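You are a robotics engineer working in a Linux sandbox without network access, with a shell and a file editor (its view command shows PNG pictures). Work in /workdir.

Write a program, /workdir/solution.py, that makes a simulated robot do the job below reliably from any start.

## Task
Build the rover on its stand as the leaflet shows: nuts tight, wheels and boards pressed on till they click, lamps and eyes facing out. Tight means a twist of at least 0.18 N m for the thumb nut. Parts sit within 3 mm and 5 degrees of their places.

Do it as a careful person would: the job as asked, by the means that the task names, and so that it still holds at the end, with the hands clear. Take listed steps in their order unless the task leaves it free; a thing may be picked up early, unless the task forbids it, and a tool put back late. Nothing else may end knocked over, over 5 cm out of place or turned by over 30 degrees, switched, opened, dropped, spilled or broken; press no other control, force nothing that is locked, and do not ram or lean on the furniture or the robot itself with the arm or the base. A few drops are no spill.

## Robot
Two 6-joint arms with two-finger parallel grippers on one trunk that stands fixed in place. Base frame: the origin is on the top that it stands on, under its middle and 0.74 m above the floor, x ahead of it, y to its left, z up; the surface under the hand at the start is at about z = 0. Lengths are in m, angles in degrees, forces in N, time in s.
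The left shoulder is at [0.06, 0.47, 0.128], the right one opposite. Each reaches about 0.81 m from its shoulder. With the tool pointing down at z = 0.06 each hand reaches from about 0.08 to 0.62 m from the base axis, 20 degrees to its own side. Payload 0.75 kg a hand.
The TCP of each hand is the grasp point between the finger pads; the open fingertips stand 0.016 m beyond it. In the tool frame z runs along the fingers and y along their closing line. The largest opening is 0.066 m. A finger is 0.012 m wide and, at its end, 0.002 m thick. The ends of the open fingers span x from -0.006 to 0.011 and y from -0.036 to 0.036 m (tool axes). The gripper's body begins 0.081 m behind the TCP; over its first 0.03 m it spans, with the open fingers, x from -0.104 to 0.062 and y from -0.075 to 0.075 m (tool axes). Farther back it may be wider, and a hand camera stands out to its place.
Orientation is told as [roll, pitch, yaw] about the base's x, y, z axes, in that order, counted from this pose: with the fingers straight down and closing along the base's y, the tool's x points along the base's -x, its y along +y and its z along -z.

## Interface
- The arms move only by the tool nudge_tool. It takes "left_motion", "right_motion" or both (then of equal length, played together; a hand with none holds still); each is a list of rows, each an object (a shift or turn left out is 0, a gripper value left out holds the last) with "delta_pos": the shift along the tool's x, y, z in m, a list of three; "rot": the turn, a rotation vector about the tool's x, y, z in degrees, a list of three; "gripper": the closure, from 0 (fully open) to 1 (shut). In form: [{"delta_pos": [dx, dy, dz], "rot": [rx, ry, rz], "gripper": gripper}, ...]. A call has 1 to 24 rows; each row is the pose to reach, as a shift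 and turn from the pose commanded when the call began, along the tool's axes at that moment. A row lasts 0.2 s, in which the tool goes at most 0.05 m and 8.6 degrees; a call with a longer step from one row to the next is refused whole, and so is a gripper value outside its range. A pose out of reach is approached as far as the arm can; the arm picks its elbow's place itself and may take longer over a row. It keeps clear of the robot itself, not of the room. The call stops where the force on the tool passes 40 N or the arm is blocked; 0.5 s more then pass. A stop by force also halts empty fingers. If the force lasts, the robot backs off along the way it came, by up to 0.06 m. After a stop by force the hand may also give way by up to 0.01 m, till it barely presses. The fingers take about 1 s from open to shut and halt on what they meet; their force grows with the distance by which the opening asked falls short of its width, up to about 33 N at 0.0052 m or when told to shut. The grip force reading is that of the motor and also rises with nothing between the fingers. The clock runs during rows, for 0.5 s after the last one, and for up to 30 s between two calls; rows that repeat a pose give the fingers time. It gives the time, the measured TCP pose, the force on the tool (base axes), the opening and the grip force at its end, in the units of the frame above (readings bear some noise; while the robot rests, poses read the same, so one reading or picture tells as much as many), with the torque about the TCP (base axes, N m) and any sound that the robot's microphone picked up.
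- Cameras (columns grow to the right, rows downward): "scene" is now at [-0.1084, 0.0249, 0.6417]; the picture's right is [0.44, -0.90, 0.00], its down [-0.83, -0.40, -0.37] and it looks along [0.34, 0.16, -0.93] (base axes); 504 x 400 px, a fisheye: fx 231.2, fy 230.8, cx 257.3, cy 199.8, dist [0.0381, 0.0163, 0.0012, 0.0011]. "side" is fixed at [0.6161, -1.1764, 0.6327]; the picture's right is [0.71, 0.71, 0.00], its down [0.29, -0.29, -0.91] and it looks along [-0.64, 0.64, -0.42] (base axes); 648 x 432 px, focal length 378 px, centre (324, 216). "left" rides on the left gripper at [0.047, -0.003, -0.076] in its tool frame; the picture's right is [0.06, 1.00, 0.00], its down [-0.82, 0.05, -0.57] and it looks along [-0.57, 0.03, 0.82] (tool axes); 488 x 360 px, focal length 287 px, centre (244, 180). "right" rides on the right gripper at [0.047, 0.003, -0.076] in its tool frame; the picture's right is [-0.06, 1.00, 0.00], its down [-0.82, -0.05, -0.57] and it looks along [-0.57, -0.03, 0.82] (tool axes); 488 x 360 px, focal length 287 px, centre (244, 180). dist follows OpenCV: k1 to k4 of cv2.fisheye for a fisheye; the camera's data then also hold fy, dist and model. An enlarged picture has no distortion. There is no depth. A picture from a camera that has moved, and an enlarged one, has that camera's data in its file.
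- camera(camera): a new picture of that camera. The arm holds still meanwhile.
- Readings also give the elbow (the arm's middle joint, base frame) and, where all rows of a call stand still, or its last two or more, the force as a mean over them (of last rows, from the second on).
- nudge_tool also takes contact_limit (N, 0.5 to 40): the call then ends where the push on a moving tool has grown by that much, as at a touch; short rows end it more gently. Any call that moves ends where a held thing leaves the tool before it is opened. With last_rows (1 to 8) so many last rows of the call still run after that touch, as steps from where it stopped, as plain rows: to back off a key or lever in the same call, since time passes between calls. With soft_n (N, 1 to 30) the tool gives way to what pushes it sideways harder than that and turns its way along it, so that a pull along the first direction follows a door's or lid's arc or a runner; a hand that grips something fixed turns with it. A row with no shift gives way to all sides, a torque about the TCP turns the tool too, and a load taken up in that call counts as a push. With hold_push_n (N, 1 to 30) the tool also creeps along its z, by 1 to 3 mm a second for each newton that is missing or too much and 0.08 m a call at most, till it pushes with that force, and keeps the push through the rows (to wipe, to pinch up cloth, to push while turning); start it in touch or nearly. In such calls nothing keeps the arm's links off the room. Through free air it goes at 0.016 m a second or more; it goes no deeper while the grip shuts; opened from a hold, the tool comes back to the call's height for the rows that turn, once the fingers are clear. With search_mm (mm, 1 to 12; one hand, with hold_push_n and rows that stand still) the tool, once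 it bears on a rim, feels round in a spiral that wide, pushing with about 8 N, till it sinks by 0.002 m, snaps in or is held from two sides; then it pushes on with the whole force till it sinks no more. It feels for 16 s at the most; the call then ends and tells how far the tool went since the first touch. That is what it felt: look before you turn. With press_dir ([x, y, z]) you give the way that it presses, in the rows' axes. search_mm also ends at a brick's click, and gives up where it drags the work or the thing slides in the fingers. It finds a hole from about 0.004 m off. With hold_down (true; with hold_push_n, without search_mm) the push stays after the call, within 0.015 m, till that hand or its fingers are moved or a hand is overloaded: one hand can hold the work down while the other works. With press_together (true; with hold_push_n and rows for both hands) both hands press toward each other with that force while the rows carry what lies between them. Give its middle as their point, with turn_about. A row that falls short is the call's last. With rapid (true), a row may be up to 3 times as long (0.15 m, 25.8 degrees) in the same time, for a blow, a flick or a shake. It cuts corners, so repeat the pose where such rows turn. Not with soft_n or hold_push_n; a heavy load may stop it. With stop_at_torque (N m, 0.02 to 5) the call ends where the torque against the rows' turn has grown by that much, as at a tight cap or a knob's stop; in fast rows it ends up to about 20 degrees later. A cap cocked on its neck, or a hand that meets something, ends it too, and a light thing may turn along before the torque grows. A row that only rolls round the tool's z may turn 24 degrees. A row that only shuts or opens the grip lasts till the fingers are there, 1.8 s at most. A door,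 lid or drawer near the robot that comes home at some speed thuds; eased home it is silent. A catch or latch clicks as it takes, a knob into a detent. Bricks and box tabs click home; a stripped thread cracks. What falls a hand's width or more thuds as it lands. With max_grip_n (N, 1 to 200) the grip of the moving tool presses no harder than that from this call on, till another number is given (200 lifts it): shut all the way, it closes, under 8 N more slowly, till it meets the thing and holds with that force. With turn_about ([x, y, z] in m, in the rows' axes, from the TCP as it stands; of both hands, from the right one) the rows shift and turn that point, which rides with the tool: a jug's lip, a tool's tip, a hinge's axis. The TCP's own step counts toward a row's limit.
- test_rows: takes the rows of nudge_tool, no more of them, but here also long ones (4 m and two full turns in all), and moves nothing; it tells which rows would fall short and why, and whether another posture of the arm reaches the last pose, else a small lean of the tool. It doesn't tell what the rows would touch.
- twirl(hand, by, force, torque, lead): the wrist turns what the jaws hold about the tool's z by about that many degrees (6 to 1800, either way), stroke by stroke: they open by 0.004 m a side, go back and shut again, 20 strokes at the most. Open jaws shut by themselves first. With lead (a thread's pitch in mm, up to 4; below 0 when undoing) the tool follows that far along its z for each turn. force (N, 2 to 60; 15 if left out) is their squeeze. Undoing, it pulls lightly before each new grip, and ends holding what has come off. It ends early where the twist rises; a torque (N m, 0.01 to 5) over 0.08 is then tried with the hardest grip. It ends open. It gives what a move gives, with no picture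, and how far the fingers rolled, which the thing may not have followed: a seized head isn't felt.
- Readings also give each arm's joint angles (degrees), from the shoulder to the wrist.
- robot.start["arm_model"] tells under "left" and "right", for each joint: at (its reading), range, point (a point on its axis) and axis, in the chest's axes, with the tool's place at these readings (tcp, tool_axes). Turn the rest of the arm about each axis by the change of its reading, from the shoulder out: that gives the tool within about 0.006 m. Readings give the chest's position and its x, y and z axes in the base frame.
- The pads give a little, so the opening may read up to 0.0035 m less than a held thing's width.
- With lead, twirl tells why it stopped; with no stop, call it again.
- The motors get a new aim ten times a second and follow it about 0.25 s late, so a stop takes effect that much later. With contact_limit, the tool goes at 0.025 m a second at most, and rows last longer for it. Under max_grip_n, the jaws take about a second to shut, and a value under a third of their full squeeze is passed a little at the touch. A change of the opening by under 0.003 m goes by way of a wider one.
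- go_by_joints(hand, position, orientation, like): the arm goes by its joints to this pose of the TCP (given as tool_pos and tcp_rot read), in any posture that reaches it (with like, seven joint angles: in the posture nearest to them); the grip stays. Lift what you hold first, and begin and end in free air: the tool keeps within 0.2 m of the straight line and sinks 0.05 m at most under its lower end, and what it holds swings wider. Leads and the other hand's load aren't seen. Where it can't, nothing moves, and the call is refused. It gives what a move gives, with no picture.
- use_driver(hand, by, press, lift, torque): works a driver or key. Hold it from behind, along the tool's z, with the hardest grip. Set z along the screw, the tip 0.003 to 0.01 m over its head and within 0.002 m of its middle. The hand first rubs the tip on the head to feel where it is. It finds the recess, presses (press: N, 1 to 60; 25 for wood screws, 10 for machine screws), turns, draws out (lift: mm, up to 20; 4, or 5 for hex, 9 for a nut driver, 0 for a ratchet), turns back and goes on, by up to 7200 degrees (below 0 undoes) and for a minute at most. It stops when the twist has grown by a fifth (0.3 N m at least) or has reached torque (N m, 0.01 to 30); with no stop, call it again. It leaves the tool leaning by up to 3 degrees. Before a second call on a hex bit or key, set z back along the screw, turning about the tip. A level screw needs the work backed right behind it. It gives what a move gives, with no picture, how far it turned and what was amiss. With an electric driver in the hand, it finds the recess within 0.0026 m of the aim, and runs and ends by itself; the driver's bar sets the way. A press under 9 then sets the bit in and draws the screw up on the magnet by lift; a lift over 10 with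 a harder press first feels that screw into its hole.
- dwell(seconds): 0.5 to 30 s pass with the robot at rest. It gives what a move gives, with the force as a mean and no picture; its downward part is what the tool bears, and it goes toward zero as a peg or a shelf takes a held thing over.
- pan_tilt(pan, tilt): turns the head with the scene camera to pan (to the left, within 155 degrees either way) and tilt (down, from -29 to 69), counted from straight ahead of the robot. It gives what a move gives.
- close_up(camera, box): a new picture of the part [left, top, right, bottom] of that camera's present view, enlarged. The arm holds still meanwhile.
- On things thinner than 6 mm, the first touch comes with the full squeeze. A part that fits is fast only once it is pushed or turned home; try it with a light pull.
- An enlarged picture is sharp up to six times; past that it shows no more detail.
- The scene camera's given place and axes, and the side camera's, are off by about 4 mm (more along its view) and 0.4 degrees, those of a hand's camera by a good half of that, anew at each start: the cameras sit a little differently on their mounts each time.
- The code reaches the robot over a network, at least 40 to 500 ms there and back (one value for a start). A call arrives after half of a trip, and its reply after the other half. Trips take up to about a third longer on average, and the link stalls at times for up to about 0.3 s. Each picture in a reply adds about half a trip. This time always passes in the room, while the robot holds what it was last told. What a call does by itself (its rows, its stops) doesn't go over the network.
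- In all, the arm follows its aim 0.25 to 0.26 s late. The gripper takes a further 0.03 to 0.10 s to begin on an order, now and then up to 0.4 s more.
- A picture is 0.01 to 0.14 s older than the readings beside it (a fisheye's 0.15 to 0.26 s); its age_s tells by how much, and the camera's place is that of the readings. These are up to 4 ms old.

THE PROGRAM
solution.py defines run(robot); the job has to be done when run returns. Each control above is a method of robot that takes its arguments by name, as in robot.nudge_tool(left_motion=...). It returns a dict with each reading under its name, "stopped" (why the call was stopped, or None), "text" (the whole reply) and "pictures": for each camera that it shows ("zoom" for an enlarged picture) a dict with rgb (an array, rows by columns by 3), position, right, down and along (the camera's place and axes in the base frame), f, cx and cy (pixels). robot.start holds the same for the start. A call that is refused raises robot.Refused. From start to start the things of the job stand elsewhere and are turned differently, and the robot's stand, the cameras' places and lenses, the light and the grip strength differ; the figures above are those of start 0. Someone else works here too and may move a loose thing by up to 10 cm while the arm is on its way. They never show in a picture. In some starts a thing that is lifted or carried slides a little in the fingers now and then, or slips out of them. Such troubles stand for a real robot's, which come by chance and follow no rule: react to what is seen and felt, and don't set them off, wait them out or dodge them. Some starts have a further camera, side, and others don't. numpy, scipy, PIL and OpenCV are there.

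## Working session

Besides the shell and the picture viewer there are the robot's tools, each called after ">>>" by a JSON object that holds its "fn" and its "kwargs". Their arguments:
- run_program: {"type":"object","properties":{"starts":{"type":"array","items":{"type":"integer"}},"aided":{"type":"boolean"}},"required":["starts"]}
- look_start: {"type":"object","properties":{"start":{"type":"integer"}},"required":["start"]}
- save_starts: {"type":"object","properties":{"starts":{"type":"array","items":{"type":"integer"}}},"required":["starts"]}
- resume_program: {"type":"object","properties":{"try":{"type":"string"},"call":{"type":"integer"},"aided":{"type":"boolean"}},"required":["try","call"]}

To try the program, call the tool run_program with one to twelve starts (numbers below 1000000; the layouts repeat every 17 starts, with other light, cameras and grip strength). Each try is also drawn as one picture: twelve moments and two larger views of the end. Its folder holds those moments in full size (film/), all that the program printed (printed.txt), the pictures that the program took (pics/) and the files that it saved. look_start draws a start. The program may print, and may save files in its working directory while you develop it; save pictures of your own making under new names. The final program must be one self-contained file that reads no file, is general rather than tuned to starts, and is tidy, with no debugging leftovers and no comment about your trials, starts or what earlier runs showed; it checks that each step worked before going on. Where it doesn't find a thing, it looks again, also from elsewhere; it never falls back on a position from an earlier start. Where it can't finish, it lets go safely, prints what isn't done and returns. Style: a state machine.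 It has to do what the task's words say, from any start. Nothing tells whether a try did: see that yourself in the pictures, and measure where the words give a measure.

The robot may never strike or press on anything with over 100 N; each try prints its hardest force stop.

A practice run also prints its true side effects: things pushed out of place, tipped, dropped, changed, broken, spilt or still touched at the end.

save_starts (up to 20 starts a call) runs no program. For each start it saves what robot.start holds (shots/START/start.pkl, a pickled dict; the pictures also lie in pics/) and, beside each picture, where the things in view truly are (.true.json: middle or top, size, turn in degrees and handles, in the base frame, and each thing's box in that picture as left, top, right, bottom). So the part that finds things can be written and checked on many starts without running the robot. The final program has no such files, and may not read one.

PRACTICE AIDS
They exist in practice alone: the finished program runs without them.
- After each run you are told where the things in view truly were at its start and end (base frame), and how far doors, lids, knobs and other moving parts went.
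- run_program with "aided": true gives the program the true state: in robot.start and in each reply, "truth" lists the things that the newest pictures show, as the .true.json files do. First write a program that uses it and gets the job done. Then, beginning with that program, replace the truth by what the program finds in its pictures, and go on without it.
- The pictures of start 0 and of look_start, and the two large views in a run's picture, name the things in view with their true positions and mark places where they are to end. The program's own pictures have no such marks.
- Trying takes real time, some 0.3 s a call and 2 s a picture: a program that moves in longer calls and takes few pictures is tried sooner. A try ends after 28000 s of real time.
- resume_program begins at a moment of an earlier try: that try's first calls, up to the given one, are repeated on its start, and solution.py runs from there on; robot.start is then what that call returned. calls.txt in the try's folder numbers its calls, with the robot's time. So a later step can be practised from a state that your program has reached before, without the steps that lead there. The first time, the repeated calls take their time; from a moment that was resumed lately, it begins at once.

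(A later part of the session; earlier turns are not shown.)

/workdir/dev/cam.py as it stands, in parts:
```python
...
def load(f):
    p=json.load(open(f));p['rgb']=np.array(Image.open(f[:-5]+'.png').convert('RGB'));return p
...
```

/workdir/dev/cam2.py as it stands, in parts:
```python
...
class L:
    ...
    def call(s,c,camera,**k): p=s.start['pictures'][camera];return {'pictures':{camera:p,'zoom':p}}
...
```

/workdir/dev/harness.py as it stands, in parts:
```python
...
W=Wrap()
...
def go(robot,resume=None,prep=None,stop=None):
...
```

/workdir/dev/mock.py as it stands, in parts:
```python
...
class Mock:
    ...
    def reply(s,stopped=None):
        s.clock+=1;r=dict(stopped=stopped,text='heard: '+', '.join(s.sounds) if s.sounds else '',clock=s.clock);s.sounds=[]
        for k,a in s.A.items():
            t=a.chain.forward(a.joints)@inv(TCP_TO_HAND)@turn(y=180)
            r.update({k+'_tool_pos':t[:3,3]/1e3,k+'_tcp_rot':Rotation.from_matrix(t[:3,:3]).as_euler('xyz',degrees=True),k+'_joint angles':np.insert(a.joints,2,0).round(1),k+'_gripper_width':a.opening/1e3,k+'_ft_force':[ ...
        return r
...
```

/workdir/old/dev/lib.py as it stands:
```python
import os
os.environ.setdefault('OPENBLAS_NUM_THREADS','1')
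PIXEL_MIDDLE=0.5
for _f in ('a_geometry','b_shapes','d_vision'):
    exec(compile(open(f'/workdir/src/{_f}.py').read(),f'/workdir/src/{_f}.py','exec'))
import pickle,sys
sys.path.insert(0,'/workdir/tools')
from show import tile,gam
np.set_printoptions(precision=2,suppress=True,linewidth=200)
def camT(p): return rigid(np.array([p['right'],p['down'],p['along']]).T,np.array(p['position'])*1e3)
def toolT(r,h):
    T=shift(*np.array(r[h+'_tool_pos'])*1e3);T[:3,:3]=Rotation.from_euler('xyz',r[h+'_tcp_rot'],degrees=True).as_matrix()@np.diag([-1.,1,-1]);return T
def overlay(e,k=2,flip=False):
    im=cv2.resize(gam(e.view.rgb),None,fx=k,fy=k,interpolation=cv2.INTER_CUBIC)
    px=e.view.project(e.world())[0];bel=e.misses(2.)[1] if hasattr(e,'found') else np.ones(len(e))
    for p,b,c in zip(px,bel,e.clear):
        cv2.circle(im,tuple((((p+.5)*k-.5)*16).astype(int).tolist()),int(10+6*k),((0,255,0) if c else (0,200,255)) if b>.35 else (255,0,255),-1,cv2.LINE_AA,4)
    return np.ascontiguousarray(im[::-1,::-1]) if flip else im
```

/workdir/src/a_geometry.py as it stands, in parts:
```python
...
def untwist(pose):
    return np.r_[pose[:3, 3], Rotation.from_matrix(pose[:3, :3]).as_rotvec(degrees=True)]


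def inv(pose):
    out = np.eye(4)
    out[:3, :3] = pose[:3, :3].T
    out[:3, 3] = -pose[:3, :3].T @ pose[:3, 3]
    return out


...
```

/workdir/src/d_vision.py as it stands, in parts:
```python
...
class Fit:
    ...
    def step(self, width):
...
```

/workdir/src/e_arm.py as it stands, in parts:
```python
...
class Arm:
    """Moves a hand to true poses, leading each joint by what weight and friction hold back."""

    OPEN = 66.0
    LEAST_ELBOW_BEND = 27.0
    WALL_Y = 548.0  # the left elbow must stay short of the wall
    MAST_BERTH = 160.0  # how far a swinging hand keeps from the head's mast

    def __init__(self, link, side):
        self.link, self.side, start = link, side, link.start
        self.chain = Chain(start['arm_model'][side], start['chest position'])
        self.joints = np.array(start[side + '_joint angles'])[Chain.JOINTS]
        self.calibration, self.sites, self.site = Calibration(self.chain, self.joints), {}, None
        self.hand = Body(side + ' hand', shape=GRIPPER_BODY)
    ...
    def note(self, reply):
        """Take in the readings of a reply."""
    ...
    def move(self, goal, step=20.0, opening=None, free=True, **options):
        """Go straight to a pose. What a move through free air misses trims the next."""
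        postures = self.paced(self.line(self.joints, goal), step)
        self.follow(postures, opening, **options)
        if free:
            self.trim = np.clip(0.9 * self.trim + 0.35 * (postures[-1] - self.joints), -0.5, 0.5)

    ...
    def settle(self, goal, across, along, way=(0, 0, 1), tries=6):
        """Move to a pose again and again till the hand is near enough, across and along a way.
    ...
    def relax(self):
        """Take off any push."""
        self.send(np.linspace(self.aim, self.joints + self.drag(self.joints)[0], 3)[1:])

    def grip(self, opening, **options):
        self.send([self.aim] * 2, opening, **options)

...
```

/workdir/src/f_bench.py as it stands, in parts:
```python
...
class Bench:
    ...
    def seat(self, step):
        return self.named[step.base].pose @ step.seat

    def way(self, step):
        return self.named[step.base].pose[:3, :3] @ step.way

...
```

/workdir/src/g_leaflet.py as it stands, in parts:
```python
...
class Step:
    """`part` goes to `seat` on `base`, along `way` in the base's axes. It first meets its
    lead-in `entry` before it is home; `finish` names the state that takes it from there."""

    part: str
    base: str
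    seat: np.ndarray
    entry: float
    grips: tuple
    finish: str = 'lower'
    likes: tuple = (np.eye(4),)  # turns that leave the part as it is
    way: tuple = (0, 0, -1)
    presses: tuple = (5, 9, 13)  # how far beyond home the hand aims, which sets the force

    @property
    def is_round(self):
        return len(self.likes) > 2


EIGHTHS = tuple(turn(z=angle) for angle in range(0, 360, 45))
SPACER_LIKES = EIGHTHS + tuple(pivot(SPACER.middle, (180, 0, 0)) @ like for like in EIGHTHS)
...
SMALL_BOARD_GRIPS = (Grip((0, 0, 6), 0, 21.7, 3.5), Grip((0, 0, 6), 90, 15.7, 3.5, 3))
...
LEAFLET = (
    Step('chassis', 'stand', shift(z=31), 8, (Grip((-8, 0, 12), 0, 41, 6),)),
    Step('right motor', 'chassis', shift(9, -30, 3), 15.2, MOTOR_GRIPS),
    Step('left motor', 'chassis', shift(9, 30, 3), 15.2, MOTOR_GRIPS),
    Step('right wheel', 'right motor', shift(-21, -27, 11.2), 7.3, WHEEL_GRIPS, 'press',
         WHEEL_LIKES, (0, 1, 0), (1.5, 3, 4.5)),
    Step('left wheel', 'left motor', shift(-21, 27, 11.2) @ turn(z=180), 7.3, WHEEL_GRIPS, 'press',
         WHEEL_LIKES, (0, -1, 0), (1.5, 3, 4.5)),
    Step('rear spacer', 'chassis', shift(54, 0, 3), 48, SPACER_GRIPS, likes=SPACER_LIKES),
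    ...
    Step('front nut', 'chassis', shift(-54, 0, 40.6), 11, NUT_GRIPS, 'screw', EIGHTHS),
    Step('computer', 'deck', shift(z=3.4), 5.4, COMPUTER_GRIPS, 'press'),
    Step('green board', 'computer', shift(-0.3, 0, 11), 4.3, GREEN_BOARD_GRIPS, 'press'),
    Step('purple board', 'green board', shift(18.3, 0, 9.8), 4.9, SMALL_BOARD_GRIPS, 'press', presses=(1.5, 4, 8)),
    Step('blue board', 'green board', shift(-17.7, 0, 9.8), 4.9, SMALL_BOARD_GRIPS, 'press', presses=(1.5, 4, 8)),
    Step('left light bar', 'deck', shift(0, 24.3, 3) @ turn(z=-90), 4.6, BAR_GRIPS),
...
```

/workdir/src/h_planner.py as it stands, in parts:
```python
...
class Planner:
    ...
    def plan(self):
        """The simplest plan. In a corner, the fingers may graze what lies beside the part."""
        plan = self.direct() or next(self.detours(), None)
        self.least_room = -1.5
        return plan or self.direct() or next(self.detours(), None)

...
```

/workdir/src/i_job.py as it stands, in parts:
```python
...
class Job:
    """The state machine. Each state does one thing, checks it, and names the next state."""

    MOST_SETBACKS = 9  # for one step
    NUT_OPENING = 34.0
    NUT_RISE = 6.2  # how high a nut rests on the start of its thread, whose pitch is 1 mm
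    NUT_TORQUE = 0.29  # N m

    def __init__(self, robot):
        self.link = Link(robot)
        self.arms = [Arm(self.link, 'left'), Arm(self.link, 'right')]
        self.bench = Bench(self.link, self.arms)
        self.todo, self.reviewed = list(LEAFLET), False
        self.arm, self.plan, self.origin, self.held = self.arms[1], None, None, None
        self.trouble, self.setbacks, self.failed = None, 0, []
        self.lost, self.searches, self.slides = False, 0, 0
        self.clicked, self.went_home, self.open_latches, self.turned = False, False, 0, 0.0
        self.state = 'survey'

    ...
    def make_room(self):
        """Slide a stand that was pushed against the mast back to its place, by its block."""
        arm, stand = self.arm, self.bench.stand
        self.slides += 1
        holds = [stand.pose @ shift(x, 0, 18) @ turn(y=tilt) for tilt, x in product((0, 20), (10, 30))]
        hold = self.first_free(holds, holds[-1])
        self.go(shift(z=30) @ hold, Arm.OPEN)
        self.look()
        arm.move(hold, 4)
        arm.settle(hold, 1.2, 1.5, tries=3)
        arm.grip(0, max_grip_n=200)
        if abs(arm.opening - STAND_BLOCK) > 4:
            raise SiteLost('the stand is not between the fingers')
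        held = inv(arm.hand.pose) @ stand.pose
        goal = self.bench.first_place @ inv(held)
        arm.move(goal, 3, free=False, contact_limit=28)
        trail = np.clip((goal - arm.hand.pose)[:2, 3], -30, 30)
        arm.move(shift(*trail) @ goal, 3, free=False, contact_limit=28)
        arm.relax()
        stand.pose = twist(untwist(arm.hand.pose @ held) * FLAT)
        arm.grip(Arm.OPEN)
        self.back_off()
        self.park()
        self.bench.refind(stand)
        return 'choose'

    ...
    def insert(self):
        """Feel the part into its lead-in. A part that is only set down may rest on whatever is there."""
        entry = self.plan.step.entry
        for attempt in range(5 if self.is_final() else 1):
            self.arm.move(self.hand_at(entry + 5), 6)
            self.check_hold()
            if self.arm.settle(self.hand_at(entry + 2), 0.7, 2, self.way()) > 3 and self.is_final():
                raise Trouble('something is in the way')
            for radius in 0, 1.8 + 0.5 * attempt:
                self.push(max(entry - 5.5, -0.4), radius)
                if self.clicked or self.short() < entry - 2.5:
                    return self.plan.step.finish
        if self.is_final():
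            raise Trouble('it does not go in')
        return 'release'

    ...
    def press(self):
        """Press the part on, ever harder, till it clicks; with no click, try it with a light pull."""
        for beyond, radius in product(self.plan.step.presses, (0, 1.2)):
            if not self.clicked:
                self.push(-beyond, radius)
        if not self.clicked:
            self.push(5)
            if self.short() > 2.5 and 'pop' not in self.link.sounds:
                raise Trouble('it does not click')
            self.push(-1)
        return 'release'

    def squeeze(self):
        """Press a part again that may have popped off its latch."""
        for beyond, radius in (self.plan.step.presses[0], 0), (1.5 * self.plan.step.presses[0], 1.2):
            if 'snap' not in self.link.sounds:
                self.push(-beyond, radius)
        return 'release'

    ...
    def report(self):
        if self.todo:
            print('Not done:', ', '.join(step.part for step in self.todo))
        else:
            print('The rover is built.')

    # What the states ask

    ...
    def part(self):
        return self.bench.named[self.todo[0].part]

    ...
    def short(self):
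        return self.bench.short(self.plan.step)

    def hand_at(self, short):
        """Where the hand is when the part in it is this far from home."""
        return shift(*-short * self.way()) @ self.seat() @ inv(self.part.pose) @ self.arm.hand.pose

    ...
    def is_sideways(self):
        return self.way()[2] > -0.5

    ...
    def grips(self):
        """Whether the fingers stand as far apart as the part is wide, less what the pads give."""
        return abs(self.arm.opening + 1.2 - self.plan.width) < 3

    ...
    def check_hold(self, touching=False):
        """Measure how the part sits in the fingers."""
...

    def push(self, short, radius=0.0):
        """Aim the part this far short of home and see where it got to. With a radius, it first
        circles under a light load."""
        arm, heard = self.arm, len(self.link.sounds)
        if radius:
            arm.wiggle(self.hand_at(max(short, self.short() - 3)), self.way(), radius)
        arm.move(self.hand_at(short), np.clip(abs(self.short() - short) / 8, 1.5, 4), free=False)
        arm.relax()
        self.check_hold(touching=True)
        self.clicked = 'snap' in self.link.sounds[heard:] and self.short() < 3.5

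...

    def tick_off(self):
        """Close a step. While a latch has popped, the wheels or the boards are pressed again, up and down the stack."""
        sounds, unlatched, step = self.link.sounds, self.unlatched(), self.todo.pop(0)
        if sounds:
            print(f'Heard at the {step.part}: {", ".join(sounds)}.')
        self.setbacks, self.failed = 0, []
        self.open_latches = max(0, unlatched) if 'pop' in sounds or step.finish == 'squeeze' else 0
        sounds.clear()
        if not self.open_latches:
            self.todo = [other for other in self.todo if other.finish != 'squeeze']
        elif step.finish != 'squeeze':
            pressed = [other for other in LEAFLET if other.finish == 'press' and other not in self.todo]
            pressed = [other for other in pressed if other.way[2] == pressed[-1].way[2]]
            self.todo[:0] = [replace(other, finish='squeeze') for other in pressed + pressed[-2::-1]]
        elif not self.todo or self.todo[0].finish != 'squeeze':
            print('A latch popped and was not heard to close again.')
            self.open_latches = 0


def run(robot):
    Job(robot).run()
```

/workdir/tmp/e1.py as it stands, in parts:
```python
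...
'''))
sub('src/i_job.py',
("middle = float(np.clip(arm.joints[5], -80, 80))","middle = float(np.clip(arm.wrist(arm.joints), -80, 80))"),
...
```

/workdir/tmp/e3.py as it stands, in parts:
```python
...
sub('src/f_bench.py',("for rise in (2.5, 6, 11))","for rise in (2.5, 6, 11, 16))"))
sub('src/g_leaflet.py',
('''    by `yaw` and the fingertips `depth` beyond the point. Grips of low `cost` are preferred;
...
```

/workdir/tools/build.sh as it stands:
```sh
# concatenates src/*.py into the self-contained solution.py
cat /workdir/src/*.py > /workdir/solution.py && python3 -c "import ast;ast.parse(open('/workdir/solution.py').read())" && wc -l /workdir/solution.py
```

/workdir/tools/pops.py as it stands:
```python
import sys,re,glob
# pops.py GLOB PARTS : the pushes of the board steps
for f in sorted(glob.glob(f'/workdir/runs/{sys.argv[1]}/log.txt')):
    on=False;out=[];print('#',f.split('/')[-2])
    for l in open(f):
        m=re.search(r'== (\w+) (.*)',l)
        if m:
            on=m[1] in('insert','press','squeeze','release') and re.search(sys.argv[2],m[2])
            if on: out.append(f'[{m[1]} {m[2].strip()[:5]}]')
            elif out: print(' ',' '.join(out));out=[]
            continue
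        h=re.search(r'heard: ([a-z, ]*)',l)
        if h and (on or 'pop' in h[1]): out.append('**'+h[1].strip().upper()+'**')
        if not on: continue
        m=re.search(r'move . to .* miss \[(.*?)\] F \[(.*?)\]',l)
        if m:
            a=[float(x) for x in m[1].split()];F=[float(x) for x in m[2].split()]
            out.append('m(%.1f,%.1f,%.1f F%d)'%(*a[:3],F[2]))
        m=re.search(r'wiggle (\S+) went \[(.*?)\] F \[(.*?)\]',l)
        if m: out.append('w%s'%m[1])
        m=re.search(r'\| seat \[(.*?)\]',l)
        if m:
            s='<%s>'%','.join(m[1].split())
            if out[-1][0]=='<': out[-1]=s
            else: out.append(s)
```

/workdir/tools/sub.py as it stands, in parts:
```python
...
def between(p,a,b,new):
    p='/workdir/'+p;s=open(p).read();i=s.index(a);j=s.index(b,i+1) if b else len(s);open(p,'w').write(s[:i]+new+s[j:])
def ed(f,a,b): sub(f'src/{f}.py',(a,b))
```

```bash
cd /workdir; sed -i "s/out.append('m(%.1f,%.1f,%.1f F%d)'%(\*a\[:3\],F\[2\]))/out.append('m(%.1f,%.1f,%.1f F%d,%d,%d)'%(*a[:3],*F))/" tools/pops.py; python3 tools/pops.py '0[23][239]_start*' 'green|purple' | grep "insert" | sed 's/\[press.*//' | awk '{n=split($0,a," m\\("); print substr($0,1,16), "m(" a[n-1], "m(" a[n]}' | sort -s -k2,2 | cut -c1-200; grep -h "== approach \(green\|purple\|blue\|comp\)" runs/023_start*/log.txt | cut -c13- | sed 's/yaw [-0-9]*>/>/' | sort | uniq -c | sort -k4,4 | awk '{$2="";$3="";print}' | head -50
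```

```text
  [insert green] m(-0.5,0.5,-1.1 F0,0,3) <-0.,0.3,7.7,-0.2,-0.8,-0.> **SNAP** m(-0.6,-0.1,1.0 F0,4,9) <-0.6,-0.,0.4,-0.1,-0.6,0.2> 
  [insert green] m(-0.2,-0.0,-0.4 F0,1,3) **SNAP** m(-0.4,0.1,0.6 F0,2,9) <-0.4,-0.,0.1,0.1,-0.6,0.1> 
  [insert green] m(-0.5,-0.0,-0.1 F-2,-12,-2) **SNAP** m(0.3,0.2,1.1 F-2,3,11) <-0.2,0.2,0.7,-0.1,-0.2,0.> 
  [insert green] m(-0.2,-0.6,-1.4 F2,8,0) **SNAP** m(-0.5,0.2,1.4 F0,3,8) <-0.4,0.3,0.1,0.,-1.,0.1> 
  [insert green] m(0.0,0.1,-0.7 F2,10,-1) **SNAP, POP** m(-0.4,0.6,1.5 F0,3,8) <-0.6,0.4,0.8,0.2,0.,-0.> 
  [insert green] m(-0.3,-0.1,-1.1 F-3,-9,-1) **SNAP** m(-0.3,0.5,1.9 F0,-1,6) <-0.4,0.3,0.9,0.1,-0.1,0.3> 
  [insert green] m(0.0,0.6,0.6 F0,3,3) **SNAP, POP** m(0.1,0.5,1.3 F1,2,7) <0.1,0.4,0.8,0.4,-0.1,0.2> 
  [insert green] m(-0.6,0.2,-0.6 F2,10,0) **SNAP, POP** m(-0.2,0.0,0.4 F1,5,6) <-0.3,0.5,0.3,0.3,-0.2,-0.2> 
  [insert green] m(0.1,0.5,-0.9 F2,8,-2) **SNAP** m(0.1,0.7,1.6 F-1,1,9) <-0.2,0.8,1.2,0.3,0.1,-0.> 
  [insert green] m(-0.1,-0.6,0.8 F-2,-6,-1) **SNAP** m(-0.5,0.0,1.6 F0,0,5) <-0.4,-0.2,0.8,-0.1,-0.3,-0.> 
  [insert green] m(-0.2,0.1,-0.3 F0,1,3) **SNAP** m(-0.2,-0.2,0.6 F0,0,4) <-0.2,-0.2,0.3,0.2,0.1,-0.1> 
  [insert green] m(-0.7,0.1,-1.7 F1,3,-5) **SNAP** m(-0.3,0.5,1.7 F0,0,5) <-0.9,0.2,1.,0.1,-0.1,-0.3> 
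  [insert green] m(0.4,0.1,-0.9 F-1,2,4) <-0.3,0.1,8.6,-0.1,-1.1,-0.4> **SNAP** m(-1.4,0.8,2.0 F1,4,11) <-1.,0.5,1.1,-0.1,-0.3,0.5> 
  [insert green] m(0.2,0.1,-0.9 F0,0,3) m(0.0,0.3,0.8 F2,2,7) **SNAP, POP** <0.1,-0.2,-0.3,0.1,-0.3,0.1> 
  [insert purpl] m(0.1,0.2,0.1 F2,7,1) **SNAP** m(0.1,-0.5,0.9 F1,3,10) <0.,-0.1,1.3,0.2,-0.7,-0.2> 
  [insert purpl] m(-0.4,0.1,-0.8 F0,1,4) <-0.7,-0.2,9.3,0.2,-0.8,-0.> **SNAP** m(0.0,0.0,0.7 F2,1,8) <-0.2,0.1,1.3,0.1,-0.6,-0.> 
  [insert purpl] m(-0.4,0.0,0.2 F5,16,0) **SNAP** m(0.1,0.0,1.1 F1,4,8) <0.1,-0.,1.1,0.1,-0.9,0.1> 
  [insert purpl] m(0.0,0.1,0.1 F3,11,0) **SNAP** m(0.1,0.1,0.9 F0,1,7) <0.,0.1,1.1,0.3,-0.7,-0.2> 
  [insert purpl] m(-0.2,-0.1,-1.6 F4,10,0) **SNAP, POP** m(-0.2,-0.1,0.8 F0,2,8) <0.1,-0.,0.7,0.2,-0.5,0.2> 
  [insert purpl] m(-0.1,-0.8,-1.6 F0,1,3) <-0.2,-0.6,8.7,-0.1,-0.1,-0.2> **SNAP** m(0.2,0.4,1.8 F-2,1,4) <-0.2,0.3,1.3,-0.1,0.2,-0.1> 
  [insert purpl] m(0.6,0.1,-0.2 F0,2,4) **SNAP** m(0.2,0.5,1.2 F1,0,8) **POP** <-0.1,0.6,2.1,0.2,-0.1,-0.1> 
  [insert purpl] m(-0.3,0.1,0.7 F2,6,1) **SNAP** m(-0.3,-0.0,0.8 F-1,-6,6) <-0.3,0.1,1.4,0.5,-0.1,-0.> 
  [insert purpl] m(0.4,0.4,-2.3 F1,1,4) <0.2,0.3,7.8,-0.3,0.4,0.1> **SNAP** m(0.1,0.5,1.3 F3,10,7) <-0.2,0.5,1.5,0.3,-0.,-0.2> 
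  [insert purpl] m(-0.2,0.4,-0.2 F0,1,-5) **SNAP** m(-0.1,0.0,1.0 F-2,-7,2) <-0.2,-0.1,1.4,0.4,-0.1,-0.> 
  [insert purpl] m(-0.1,-0.1,-0.7 F1,3,-2) **SNAP** m(0.0,-0.0,0.8 F1,0,4) <-0.,-0.1,1.2,0.3,-0.8,0.2> 
  [insert purpl] m(-0.5,-0.0,-0.7 F-1,-2,2) **SNAP, POP, POP** m(-0.0,0.1,0.8 F0,-2,8) **SNAP** <-0.1,0.1,1.2,0.2,0.1,0.1> 
  [insert purpl] m(0.0,-0.1,0.6 F1,3,4) **SNAP, POP, POP** m(-0.2,-0.1,0.9 F4,11,11) **SNAP** <-0.2,-0.,1.1,-0.1,0.2,0.> 
  [insert purpl] m(-0.5,0.6,-0.8 F-1,2,4) <-0.7,0.4,9.,-0.1,0.2,-0.2> **SNAP** m(-0.2,-0.2,-0.1 F0,2,6) <-0.3,-0.1,0.1,-0.,0.1,-0.1> 
1   blue board r >-5 tilt 0 w 21.7 press
1   blue board r >-9 tilt 0 w 21.7 press
1   blue board r >30 tilt 0 w 21.7 press
2   blue board r >14 tilt 0 w 21.7 press
2   blue board r >19 tilt 0 w 21.7 press
3   blue board r >-12 tilt 0 w 21.7 press
1   computer r >-3 tilt 0 w 29.6 press
1   computer r >-4 tilt 0 w 29.6 squeeze
1   computer r >-9 tilt 0 w 29.6 press
1   computer r >15 tilt 0 w 29.6 press
1   computer r >15 tilt 0 w 29.6 squeeze
1   computer r >30 tilt 0 w 29.6 press
2   computer l >15 tilt 0 w 29.6 squeeze
2   computer r >-12 tilt 0 w 29.6 squeeze
2   computer r >-3 tilt 0 w 29.6 squeeze
2   computer r >19 tilt 0 w 29.6 press
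3   computer r >-12 tilt 0 w 29.6 press
3   computer r >19 tilt 0 w 29.6 squeeze
1   green board l >15 tilt 0 w 29.6 squeeze
1   green board r >-3 tilt 0 w 29.6 press
1   green board r >-3 tilt 0 w 29.6 squeeze
1   green board r >-4 tilt 0 w 29.6 squeeze
1   green board r >-9 tilt 0 w 29.6 press
1   green board r >15 tilt 0 w 29.6 press
1   green board r >15 tilt 0 w 29.6 squeeze
1   green board r >30 tilt 0 w 29.6 press
2   green board r >19 tilt 0 w 29.6 press
3   green board r >-12 tilt 0 w 29.6 press
1   purple board l >15 tilt 0 w 21.7 squeeze
1   purple board r >-3 tilt 0 w 21.7 press
1   purple board r >-3 tilt 0 w 21.7 squeeze
1   purple board r >-4 tilt 0 w 21.7 squeeze
1   purple board r >-9 tilt 0 w 21.7 press
1   purple board r >15 tilt 0 w 21.7 press
1   purple board r >15 tilt 0 w 21.7 squeeze
1   purple board r >30 tilt 0 w 21.7 press
2   purple board r >19 tilt 0 w 21.7 press
3   purple board r >-12 tilt 0 w 21.7 press
```

```bash
cd /workdir; grep "== approach" runs/039_start123/log.txt | cut -c1-100; python3 tools/pops.py '039*' 'comp|green|purple|blue' | cut -c1-600; sed -n 1,200p src/c_kit.py | grep -n -i -A12 "^COMPUTER\|^GREEN\|^PURPLE\|^def small\|^DECK" | head -90
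```

```text
  55    106 == approach chassis l yaw 5>28 tilt 0 w 41 lower
 100    166 == approach right motor r yaw 6>28 tilt 0 w 18.8 lower
 139    209 == approach left motor r yaw 6>28 tilt 0 w 18.8 lower
 181    257 == approach right wheel r yaw -84>-62 tilt 0 w 59.6 press
 233    320 == approach left wheel r yaw -84>-62 tilt 0 w 59.6 press
 277    377 == approach rear spacer l yaw 5>-17 tilt 0 w 15.9 lower
 321    430 == approach front spacer l yaw 5>-17 tilt 0 w 15.9 lower
 365    484 == approach battery l yaw -85>-62 tilt 0 w 57.4 lower
 403    530 == approach deck l yaw 5>28 tilt 0 w 59.8 lower
 432    570 == approach rear nut l yaw 5>28 tilt 0 w 25.2 screw
 617    818 == approach front nut l yaw 5>28 tilt 0 w 25.2 screw
 814   1089 == approach computer r yaw 6>27 tilt 0 w 29.6 press
 853   1132 == approach green board r yaw 6>27 tilt 0 w 29.6 press
 885   1171 == approach computer r yaw 26>26 tilt 0 w 29.6 squeeze
 906   1193 == approach purple board r yaw 6>26 tilt 0 w 21.7 press
 938   1232 == approach blue board r yaw 6>26 tilt 0 w 21.7 press
 971   1271 == approach left light bar r yaw 6>-64 tilt 0 w 51.6 lower
1057   1325 == approach right light bar r yaw 96>-0 tilt 0 w 6.3 [ 110. -240. 4.]
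1097   1379 == approach right light bar r yaw -90>116 tilt 0 w 51.6 lower
1145   1427 == approach range finder r yaw -84>-64 tilt 0 w 15 lower
# 039_start123
  [insert compu] m(-0.2,-0.2,-0.3 F0,1,4) <-0.6,-0.2,10.1,-0.3,0.1,0.2> m(-0.8,-0.1,-0.2 F-1,1,3) m(-0.6,-0.8,-2.1 F-3,-9,-2) m(1.2,0.5,0.5 F0,-1,-6) m(0.8,0.7,0.5 F4,12,-1) m(-0.8,-0.0,-0.6 F4,12,-1) m(-0.1,-0.5,-0.4 F0,2,-5) m(-0.3,-0.2,1.0 F1,0,6) **SNAP** <-0.3,-0.2,0.5,-0.3,0.1,0.1> [press compu] [release compu] m(-0.3,-0.1,0.4 F1,0,-4)
  [insert green] m(0.2,-0.0,0.2 F1,2,4) <0.3,0.1,9.3,0.1,-0.3,-0.1> m(0.2,0.1,-0.9 F0,0,3) m(0.0,0.3,0.8 F2,2,7) **SNAP, POP** <0.1,-0.2,-0.3,0.1,-0.3,0.1> [press green] [release green] m(-0.9,-1.2,-2.1 F0,2,-6)
  [squeeze compu] [release compu] m(-0.6,-0.8,-1.9 F1,1,-5)
  [insert purpl] m(-0.5,0.6,-0.8 F-1,2,4) <-0.7,0.4,9.,-0.1,0.2,-0.2> **SNAP** m(-0.2,-0.2,-0.1 F0,2,6) <-0.3,-0.1,0.1,-0.,0.1,-0.1> [press purpl] [release purpl] m(-0.3,-0.6,-2.5 F1,3,-4)
  [insert blue ] m(0.3,-0.0,-0.1 F0,2,4) <-0.2,-0.2,10.6,-0.2,0.4,0.2> m(0.0,-0.4,-0.1 F1,1,4) **SNAP** m(-0.2,0.1,0.0 F1,4,11) <-0.4,0.1,0.5,0.,0.2,-0.1> [press blue ] [release blue ] m(-0.3,0.1,-1.9 F0,2,-6)
97:def small_board_shape(colour, chip):
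98-    return Shape(Solid(span(8), span(10.95), (9.5, 11), colour, 0.3), Solid(span(7.85), span(10.85), (0, 9.5), BLACK),
99-                 chip, spacing=1.0)
100-
101-
102-def light_bar_shape():
103-    """The lamps face along -x."""
104-    lamps = [Solid((-3.6, -3), span(2.45, y), span(2.45, 10.9), WHITE, weight=0.5) for y in (-18, -6, 6, 18)]
105-    return Shape(Solid(span(3), span(25.8), (0, 17), WHITE, 1), Solid((-3.05, -2.5), span(24), (6.9, 15), BLACK),
106-                 *lamps, spacing=1.5)
107-
108-
109-def range_finder_shape():
--
130:PURPLE_BOARD = small_board_shape(PURPLE, Solid(span(4.7), span(5.8), (11, 13.3), ANY, 0.3))
131-
132-# How the kit is packed: each tray's shape, and its parts with their shapes and places.
133-PACKING = {
134-    'frame tray': (tray_shape((-198.1, 96.2), (-157.3, 67.1), (
135-        (span(4, 23), span(30), 21.7), (span(4, -27), span(30), 21.7),
136-        (span(4, 39), span(24, -103), 13.7), (span(4, -25), span(24, -103), 13.7),
137-        (span(2.3, -167), span(2.3, -61), 12), (span(2.3, -167), span(2.3, -113), 12)), 0.01), {
138-        'chassis': (chassis_shape(), shift(-3, 0, 21.7)),
139-        'deck': (deck_shape(), shift(5, -103, 13.7)),
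140-        'battery': (BATTERY, shift(-143, 17, 4)),
141-        'front nut': (NUT, shift(-119, -61, 4)),
142-        'rear nut': (NUT, shift(-119, -113, 4)),
```

```bash
cd /workdir; grep -n "==" runs/039_start123/log.txt | sed -n '/approach green/,/approach blue/p' | cut -d: -f2 | cut -c1-60; head -3 runs/039_start123/calls.txt; sed -n '26,32p' runs/039_start123/calls.txt; wc -l runs/039_start123/calls.txt; tail -1 runs/039_start123/log.txt | cut -c1-80; grep -n " 115[0-9]\.\| 116[0-9]\." runs/039_start123/calls.txt | head -30; cat tools/stub.py; diff <(cat old/src_045/*.py) <(cat src/*.py) && echo same
```

```text
 853   1132 == approach green board r yaw 6>27 tilt 0 w 29.6
 856   1138 == take green board 
 863   1147 == bring green board 
 866   1151 == insert green board 
 874   1160 == press green board 
 874   1160 == release green board 
 877   1166 == inspect green board 
 884   1171 == choose computer 
 885   1171 == approach computer r yaw 26>26 tilt 0 w 29.6 s
 888   1175 == take computer 
 894   1182 == squeeze computer 
 894   1182 == release computer 
 897   1188 == inspect computer 
 904   1193 == choose purple board 
 906   1193 == approach purple board r yaw 6>26 tilt 0 w 21.
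 909   1199 == take purple board 
 916   1208 == bring purple board 
 919   1212 == insert purple board 
 926   1220 == press purple board 
 926   1220 == release purple board 
 929   1226 == inspect purple board 
 936   1232 == choose blue board 
 938   1232 == approach blue board r yaw 6>26 tilt 0 w 21.7 
1 1.3 s pan_tilt
2 2.3 s go_by_joints
3 4.8 s nudge_tool
26 30.2 s nudge_tool
27 35.2 s nudge_tool
28 36.2 s go_by_joints
29 37.5 s pan_tilt
30 38.5 s go_by_joints
31 40.3 s nudge_tool
32 40.6 s camera
1216 runs/039_start123/calls.txt
1188   1494 == None  
892:892 1151.2 s nudge_tool
893:893 1151.5 s camera
894:894 1151.9 s close_up
895:895 1154.5 s nudge_tool
896:896 1154.8 s camera
897:897 1155.2 s close_up
898:898 1157.2 s nudge_tool
899:899 1158.8 s nudge_tool
900:900 1159.9 s nudge_tool
901:901 1160.2 s camera
902:902 1160.6 s close_up
903:903 1162.6 s nudge_tool
904:904 1164.0 s nudge_tool
905:905 1166.2 s nudge_tool
906:906 1166.5 s test_rows
907:907 1168.3 s nudge_tool
908:908 1168.6 s camera
909:909 1169.0 s close_up
import sys
sys.path.insert(0,'/workdir/dev')
import harness
def run(robot): harness.go(robot,stop=lambda J:harness.G.clock>2700 or J.setbacks>5)
same
```

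```bash
cd /workdir; cat > dev/poplab.py <<'E'
import harness
from harness import *
def tell(J,tag):
    a=J.arm;W.dwell(seconds=0.5) if False else None
    a.note(J.link.call('dwell',seconds=0.5))
    e=untwist(inv(J.seat())@J.part.pose);s=J.link.sounds[tell.n:];tell.n=len(J.link.sounds)
    print(tag,e.round(1).tolist(),np.round(a.reply[a.side+'_ft_force']).astype(int).tolist(),' '.join(s).upper())
    return s
tell.n=0
def line_up(J):
    entry=J.plan.step.entry;J.arm.move(J.hand_at(entry+5),6);J.check_hold();J.arm.settle(J.hand_at(entry+2),0.7,2,J.way())
def creep(J,first=3,last=-3,by=0.4):
    for s in np.arange(first,last,-by):
        J.arm.move(J.hand_at(s),1.5,free=False)
        if 'snap' in tell(J,'%.1f'%s): return
def lab(robot,ck,f):
    def prep(J):
        f(J);J.state=None
    harness.go(robot,resume=ck,prep=prep)
def until(J,state,part):
    while not(J.state==state and J.todo[0].part==part): J.state=getattr(J,J.state)()
    tell.n=len(J.link.sounds)
E
cat > solution.py <<'E'
import sys
sys.path.insert(0,'/workdir/dev')
from poplab import *
def f(J):
    line_up(J);creep(J);J.arm.relax();tell(J,'relax');J.check_hold(True);tell(J,'seen')
    J.state='release';until(J,'insert','purple board')
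    line_up(J);creep(J);J.arm.relax();tell(J,'relax');J.check_hold(True);tell(J,'seen')
def run(robot): lab(robot,'/workdir/runs/039_start123/ck/0866.pkl',f)
E
```

```text
(no output)
```

>>> {"fn": "resume_program", "kwargs": {"try": "039_start123", "call": 894}}

```text
start 123: the program ran to its end; ended at 1268 s after 102 calls; force stops 0; side effects: kit radio is still touched; picture: runs/047_start123/film.png
truly, at the start (base frame, m): build stand middle [0.157, -0.038, 0.02], turned -59.0 degrees; rover chassis middle [0.168, 0.292, 0.04], turned -85.0 degrees; battery pack middle [0.024, 0.296, 0.019], turned -85.0 degrees; rover deck middle [0.176, 0.19, 0.019], turned -85.0 degrees; range finder middle [0.068, -0.327, 0.018], turned -84.0 degrees; drive motor middle [0.221, -0.26, 0.015], turned 6.0 degrees; deck spacer middle [0.007, 0.216, 0.021], turned -85.0 degrees; light bar middle [0.012, -0.232, 0.013], turned -174.0 degrees; drive motor middle [0.215, -0.198, 0.015], turned 6.0 degrees; deck spacer middle [0.012, 0.164, 0.021], turned -85.0 degrees; light bar middle [0.02, -0.322, 0.013], turned -174.0 degrees; drive wheel middle [0.137, -0.337, 0.034], turned 6.0 degrees; drive wheel middle [0.227, -0.329, 0.034], turned 5.0 degrees; thumb nut middle [0.055, 0.221, 0.011], turned -85.0 degrees; thumb nut middle [0.06, 0.169, 0.011], turned -85.0 degrees; computer module middle [0.127, -0.197, 0.012], turned -84.0 degrees
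truly, at the end (base frame, m): build stand middle [0.161, -0.033, 0.02], turned -62.0 degrees; rover chassis middle [0.164, -0.031, 0.049], turned -63.0 degrees; battery pack middle [0.161, -0.033, 0.049], turned -63.0 degrees; rover deck middle [0.155, -0.036, 0.073], turned -63.0 degrees; range finder middle [0.068, -0.328, 0.018], turned -85.0 degrees; drive motor middle [0.153, 0.004, 0.045], turned 27.0 degrees; light bar middle [0.011, -0.233, 0.013], turned -175.0 degrees; drive motor middle [0.186, -0.061, 0.045], turned 27.0 degrees; deck spacer middle [0.209, -0.008, 0.051], turned -108.0 degrees; light bar middle [0.02, -0.322, 0.013], turned -175.0 degrees; drive wheel middle [0.127, 0.009, 0.045], turned 27.0 degrees; drive wheel middle [0.175, -0.085, 0.045], turned 27.0 degrees; thumb nut middle [0.113, -0.057, 0.079], turned -97.0 degrees; thumb nut middle [0.209, -0.008, 0.079], turned -95.0 degrees; computer module middle [0.161, -0.033, 0.08], turned -63.0 degrees; driver shield middle [0.161, -0.033, 0.091], turned -63.0 degrees
3.0 [-0.2, -0.5, 2.4, -0.0, 0.1, -0.0] [2, 1, 4] 
2.6 [0.4, 0.2, 1.5, -0.1, -0.1, 0.1] [-3, -9, -2] 
2.2 [0.3, 0.1, 1.6, -0.1, -0.1, 0.0] [3, 10, -2] 
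1.8 [-0.3, -0.3, 1.5, -0.0, -0.1, 0.1] [3, 12, -1] 
1.4 [-0.2, -0.3, 2.4, 0.1, 0.1, 0.2] [-1, -5, -3] 
1.0 [0.2, 0.1, 0.9, -0.0, 0.1, 0.2] [-3, -9, 0] 
0.6 [0.2, 0.1, 0.9, -0.1, 0.1, 0.2] [2, 3, 1] 
0.2 [0.2, 0.1, 1.0, -0.0, 0.1, 0.2] [1, 5, -1] 
-0.2 [0.1, 0.1, 1.0, 0.1, -0.0, 0.2] [3, 11, 0] 
-0.6 [0.2, -0.0, -0.2, 0.1, -0.2, 0.2] [2, 6, 4] SNAP POP
relax [0.4, 0.0, -0.4, 0.2, -0.3, 0.2] [2, 7, 3] 
seen [0.4, 0.1, -0.3, 0.3, -0.7, 0.3] [1, 6, 1] 
Heard at the green board: snap, pop.
Heard at the computer: snap.
3.0 [-0.6, -0.4, 3.6, -0.1, -0.1, -0.0] [-1, -3, 1] 
2.6 [0.1, 0.5, 2.3, -0.1, 0.1, -0.1] [-4, -10, -2] 
2.2 [0.1, 0.4, 2.6, -0.1, 0.1, -0.1] [2, 7, -1] 
1.8 [-0.1, -0.0, 2.2, -0.1, 0.1, -0.1] [3, 12, 1] 
1.4 [-0.2, -0.0, 2.3, -0.1, 0.1, -0.1] [2, 8, -1] 
1.0 [-0.5, -0.5, 1.9, -0.1, 0.1, -0.1] [3, 12, 1] 
0.6 [-0.1, 0.1, 1.6, 0.1, -0.0, -0.1] [3, 7, 2] 
0.2 [0.1, 0.4, 0.8, 0.1, -0.1, -0.1] [0, 0, 3] 
-0.2 [-0.2, -0.1, -0.3, -0.0, 0.1, -0.1] [1, 4, 6] SNAP
relax [-0.2, -0.0, -0.3, 0.1, 0.0, -0.1] [2, 7, 4] 
seen [-0.1, -0.1, -0.2, 0.1, -0.0, -0.1] [2, 5, 3] 
real 200 left 5
```

```bash
cd /workdir; cat > solution.py <<'E'
import sys
sys.path.insert(0,'/workdir/dev')
from poplab import *
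def f(J):
    line_up(J);J.arm.grip(0,max_grip_n=4);tell(J,'soft');creep(J,2,-6,.5);J.arm.relax();tell(J,'relax');J.check_hold(True);tell(J,'seen')
def run(robot): lab(robot,'/workdir/runs/039_start123/ck/0866.pkl',f)
E
```

```text
(no output)
```

>>> {"fn": "resume_program", "kwargs": {"try": "039_start123", "call": 894}}

```text
start 123: the program ran to its end; ended at 1176 s after 21 calls; force stops 0; side effects: kit driver is still touched; picture: runs/048_start123/film.png
truly, at the start (base frame, m): build stand middle [0.157, -0.038, 0.02], turned -59.0 degrees; rover chassis middle [0.168, 0.292, 0.04], turned -85.0 degrees; battery pack middle [0.024, 0.296, 0.019], turned -85.0 degrees; rover deck middle [0.176, 0.19, 0.019], turned -85.0 degrees; range finder middle [0.068, -0.327, 0.018], turned -84.0 degrees; drive motor middle [0.221, -0.26, 0.015], turned 6.0 degrees; deck spacer middle [0.007, 0.216, 0.021], turned -85.0 degrees; light bar middle [0.012, -0.232, 0.013], turned -174.0 degrees; drive motor middle [0.215, -0.198, 0.015], turned 6.0 degrees; deck spacer middle [0.012, 0.164, 0.021], turned -85.0 degrees; light bar middle [0.02, -0.322, 0.013], turned -174.0 degrees; drive wheel middle [0.137, -0.337, 0.034], turned 6.0 degrees; drive wheel middle [0.227, -0.329, 0.034], turned 5.0 degrees; thumb nut middle [0.055, 0.221, 0.011], turned -85.0 degrees; thumb nut middle [0.06, 0.169, 0.011], turned -85.0 degrees; computer module middle [0.127, -0.197, 0.012], turned -84.0 degrees
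truly, at the end (base frame, m): build stand middle [0.161, -0.033, 0.02], turned -62.0 degrees; rover chassis middle [0.164, -0.031, 0.049], turned -63.0 degrees; battery pack middle [0.161, -0.033, 0.049], turned -63.0 degrees; rover deck middle [0.155, -0.036, 0.073], turned -63.0 degrees; range finder middle [0.068, -0.328, 0.018], turned -85.0 degrees; drive motor middle [0.153, 0.004, 0.045], turned 27.0 degrees; light bar middle [0.011, -0.233, 0.013], turned -175.0 degrees; drive motor middle [0.186, -0.061, 0.045], turned 27.0 degrees; light bar middle [0.02, -0.322, 0.013], turned -175.0 degrees; drive wheel middle [0.127, 0.009, 0.045], turned 27.0 degrees; drive wheel middle [0.175, -0.085, 0.045], turned 27.0 degrees; thumb nut middle [0.113, -0.057, 0.079], turned -97.0 degrees; thumb nut middle [0.209, -0.008, 0.079], turned -95.0 degrees; computer module middle [0.161, -0.033, 0.08], turned -63.0 degrees; driver shield middle [0.161, -0.033, 0.091], turned -63.0 degrees; tilt module middle [0.056, -0.2, 0.01], turned -85.0 degrees
soft [0.1, -0.3, 4.6, -0.3, 0.0, -0.2] [-2, 0, 3] 
2.0 [0.3, -0.1, 1.2, -0.2, 0.0, -0.2] [0, 1, 4] 
1.5 [0.0, -0.3, 1.2, 0.0, 0.3, 0.0] [3, 10, 0] 
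1.0 [0.1, -0.3, 1.2, 0.0, -0.1, 0.0] [3, 12, 1] 
0.5 [0.3, 0.4, 1.2, 0.3, 0.0, 0.0] [-1, -5, -1] 
0.0 [-0.1, -0.1, -0.1, 0.0, 0.2, 0.1] [-2, -6, 2] SNAP
relax [-0.1, -0.0, -0.1, 0.1, 0.5, 0.1] [1, -1, -2] 
seen [0.1, -0.1, -0.2, 0.1, -0.1, 0.3] [0, 1, 0] 
real 62 left 6
```

```bash
cd /workdir; grep -n "presses\|max_grip_n" src/*.py; cat > /tmp/e.py <<'E'
from sub import *
ed('g_leaflet',"""    presses: tuple = (5, 9, 13)  # how far beyond home the hand aims, which sets the force
""","""    presses: tuple = ()
""")
ed('g_leaflet',"""EIGHTHS = tuple(""",'''def ever_harder(light, firm):
    """Presses: how far beyond home the hand aims, which sets the force, the radius in which it circles, and its grip.
    A light grip lets a board jump home without tugging at the latches below it."""
    return (*((beyond, 0, Arm.LIGHT_GRIP) for beyond in light),
            *((beyond, radius, Arm.FIRM_GRIP) for beyond, radius in product(firm, (0, 1.2))))


WHEEL_PRESSES = ever_harder((), (1.5, 3, 4.5))
BOARD_PRESSES = ever_harder((0.6, 1.8), (5, 9, 13))
SMALL_PRESSES = ever_harder((0.4, 1.4), (1.5, 4, 8))
EIGHTHS = tuple(''')
ed('g_leaflet',"(0, 1, 0), (1.5, 3, 4.5))","(0, 1, 0), WHEEL_PRESSES)")
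ed('g_leaflet',"(0, -1, 0), (1.5, 3, 4.5))","(0, -1, 0), WHEEL_PRESSES)")
ed('g_leaflet',"COMPUTER_GRIPS, 'press')","COMPUTER_GRIPS, 'press', presses=BOARD_PRESSES)")
ed('g_leaflet',"GREEN_BOARD_GRIPS, 'press')","GREEN_BOARD_GRIPS, 'press', presses=BOARD_PRESSES)")
ed('g_leaflet',"(18.3, 0, 9.8), 4.9, SMALL_BOARD_GRIPS, 'press', presses=(1.5, 4, 8))","(18.3, 0, 9.8), 4.9, SMALL_BOARD_GRIPS, 'press', presses=SMALL_PRESSES)")
ed('g_leaflet',"(-17.7, 0, 9.8), 4.9, SMALL_BOARD_GRIPS, 'press', presses=(1.5, 4, 8))","(-17.7, 0, 9.8), 4.9, SMALL_BOARD_GRIPS, 'press', presses=SMALL_PRESSES)")
ed('e_arm',"""    OPEN = 66.0
""","""    OPEN = 66.0
    LIGHT_GRIP, FIRM_GRIP = 4, 200  # N
""")
ed('i_job',"""        arm.grip(0, max_grip_n=200)
        if abs(arm.opening""","""        arm.grip(0, max_grip_n=Arm.FIRM_GRIP)
        if abs(arm.opening""")
ed('i_job',"""            arm.grip(0, max_grip_n=200)
            for wrist""","""            arm.grip(0, max_grip_n=Arm.FIRM_GRIP)
            for wrist""")
ed('i_job',"""        arm.grip(0, max_grip_n=200)
        if not self.grips():""","""        gently = plan.step.finish == 'squeeze' and not self.is_sideways()
        arm.grip(0, max_grip_n=Arm.LIGHT_GRIP if gently else Arm.FIRM_GRIP)
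        if not self.grips():""")
ed('i_job',"""        entry = self.plan.step.entry
        for attempt""","""        entry = self.plan.step.entry
        depth = min(5.5, entry - self.CATCH if self.plan.step.finish == 'press' else entry + 0.4)
        for attempt""")
ed('i_job',"""                self.push(max(entry - 5.5, -0.4), radius)
                if self.clicked or self.short() < entry - 2.5:""","""                self.push(entry - depth, radius)
                if self.clicked or self.short() < entry - min(2.5, depth / 2):""")
ed('i_job',"""        for beyond, radius in product(self.plan.step.presses, (0, 1.2)):
            if not self.clicked:
                self.push(-beyond, radius)""","""        for beyond, radius, grip in self.plan.step.presses:
            if not self.clicked:
                self.push(-beyond, radius, grip)""")
ed('i_job',"""        for beyond, radius in (self.plan.step.presses[0], 0), (1.5 * self.plan.step.presses[0], 1.2):
            if 'snap' not in self.link.sounds:
                self.push(-beyond, radius)""","""        for beyond, radius, grip in self.plan.step.presses[:4]:
            if 'snap' not in self.link.sounds:
                self.push(-beyond, radius, grip)""")
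ed('i_job',"""    def push(self, short, radius=0.0):
        \"\"\"Aim the part this far short of home and see where it got to. With a radius, it first
        circles under a light load.\"\"\"
        arm, heard = self.arm, len(self.link.sounds)
""","""    def push(self, short, radius=0.0, grip=None):
        \"\"\"Aim the part this far short of home and see where it got to. With a radius, it first
        circles under a light load.\"\"\"
        arm, heard = self.arm, len(self.link.sounds)
        if grip:
            arm.grip(0, max_grip_n=grip)
""")
ed('i_job',"""    MOST_SETBACKS = 9  # for one step
""","""    MOST_SETBACKS = 9  # for one step
    MOST_POPS = 10
    CATCH = 1.2  # how far from home a part meets its latch
""")
ed('i_job',"""        self.clicked, self.went_home, self.open_latches, self.turned = False, False, 0, 0.0
""","""        self.clicked, self.went_home, self.turned = False, False, 0.0
        self.pops, self.open_latches, self.left_open = 0, 0, 0
""")
ed('i_job',"""        else:
            print('The rover is built.')
""","""        if self.left_open:
            print('Not done: a latch popped and was not heard to click again.')
        if not self.todo and not self.left_open:
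            print('The rover is built.')
""")
between('src/i_job.py',"    def tick_off(self):","def run(robot):",'''    def tick_off(self):
        """Close a step. After each pop, the wheels or the boards are pressed again, up and down the stack,
        till every latch has clicked."""
        sounds, unlatched, step = self.link.sounds, self.unlatched(), self.todo.pop(0)
        if sounds:
            print(f'Heard at the {step.part}: {", ".join(sounds)}.')
        popped = 'pop' in sounds
        sounds.clear()
        self.setbacks, self.failed, self.pops = 0, [], self.pops + popped
        self.open_latches = max(0, unlatched) if popped or step.finish == 'squeeze' else 0
        if popped or not self.open_latches:
            self.todo = [other for other in self.todo if other.finish != 'squeeze']
        if popped and self.open_latches and self.pops <= self.MOST_POPS:
            pressed = [other for other in LEAFLET if other.finish == 'press' and other not in self.todo]
            pressed = [other for other in pressed if other.way[2] == pressed[-1].way[2]]
            self.todo[:0] = [replace(other, finish='squeeze') for other in pressed + pressed[-2::-1]]
        if not any(other.finish == 'squeeze' for other in self.todo):
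            self.left_open, self.open_latches = self.left_open + self.open_latches, 0


''')
E
cd tools; cat sub.py; PYTHONPATH=. python3 /tmp/e.py; cd ..; tail -32 src/i_job.py; grep -n -A8 "def setting_down" src/h_planner.py
```

```text
src/g_leaflet.py:33:    presses: tuple = (5, 9, 13)  # how far beyond home the hand aims, which sets the force
src/g_leaflet.py:70:    Step('purple board', 'green board', shift(18.3, 0, 9.8), 4.9, SMALL_BOARD_GRIPS, 'press', presses=(1.5, 4, 8)),
src/g_leaflet.py:71:    Step('blue board', 'green board', shift(-17.7, 0, 9.8), 4.9, SMALL_BOARD_GRIPS, 'press', presses=(1.5, 4, 8)),
src/i_job.py:110:        arm.grip(0, max_grip_n=200)
src/i_job.py:150:        arm.grip(0, max_grip_n=200)
src/i_job.py:213:        for beyond, radius in product(self.plan.step.presses, (0, 1.2)):
src/i_job.py:225:        for beyond, radius in (self.plan.step.presses[0], 0), (1.5 * self.plan.step.presses[0], 1.2):
src/i_job.py:270:            arm.roll(last, 0, max_grip_n=10)
src/i_job.py:284:            arm.grip(0, max_grip_n=200)
def sub(p,*pairs):
    p='/workdir/'+p;s=open(p).read()
    for a,b in pairs:
        assert a in s,(p,a);s=s.replace(a,b)
    open(p,'w').write(s)
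def between(p,a,b,new):
    p='/workdir/'+p;s=open(p).read();i=s.index(a);j=s.index(b,i+1) if b else len(s);open(p,'w').write(s[:i]+new+s[j:])
def ed(f,a,b): sub(f'src/{f}.py',(a,b))
        if norm((goal - arm.hand.pose)[:3, 3]) > 1.2:
            arm.settle(goal, 0.8, 0.7, tries=8)
            arm.relax()

    def count_turn(self, angle):
        if not self.grips():
            raise PartLost('it is not on its post')
        self.turned += angle
        self.part.pose = self.seat() @ shift(z=max(0, self.NUT_RISE - self.turned / 360))

    def tick_off(self):
        """Close a step. After each pop, the wheels or the boards are pressed again, up and down the stack,
        till every latch has clicked."""
        sounds, unlatched, step = self.link.sounds, self.unlatched(), self.todo.pop(0)
        if sounds:
            print(f'Heard at the {step.part}: {", ".join(sounds)}.')
        popped = 'pop' in sounds
        sounds.clear()
        self.setbacks, self.failed, self.pops = 0, [], self.pops + popped
        self.open_latches = max(0, unlatched) if popped or step.finish == 'squeeze' else 0
        if popped or not self.open_latches:
            self.todo = [other for other in self.todo if other.finish != 'squeeze']
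        if popped and self.open_latches and self.pops <= self.MOST_POPS:
            pressed = [other for other in LEAFLET if other.finish == 'press' and other not in self.todo]
            pressed = [other for other in pressed if other.way[2] == pressed[-1].way[2]]
            self.todo[:0] = [replace(other, finish='squeeze') for other in pressed + pressed[-2::-1]]
        if not any(other.finish == 'squeeze' for other in self.todo):
            self.left_open, self.open_latches = self.left_open + self.open_latches, 0


def run(robot):
    Job(robot).run()
137:    def setting_down(self, pose):
138-        site = self.bench.site_near(pose[:3, 3])
139-        return replace(self.step, base=site.name, seat=inv(site.pose) @ pose, entry=8, finish='lower', way=(0, 0, -1))
```

```bash
cd /workdir; cat > solution.py <<'E'
import sys
sys.path.insert(0,'/workdir/dev')
from poplab import *
def f(J):
    J.pops=J.left_open=0
    until(J,'release','purple board')
    print('so far',J.link.sounds)
    J.push(-5,0,200);print('after a hard press',J.link.sounds)
    until(J,'approach','left light bar')
def run(robot): lab(robot,'/workdir/runs/039_start123/ck/0866.pkl',f)
E
```

```text
(no output)
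```

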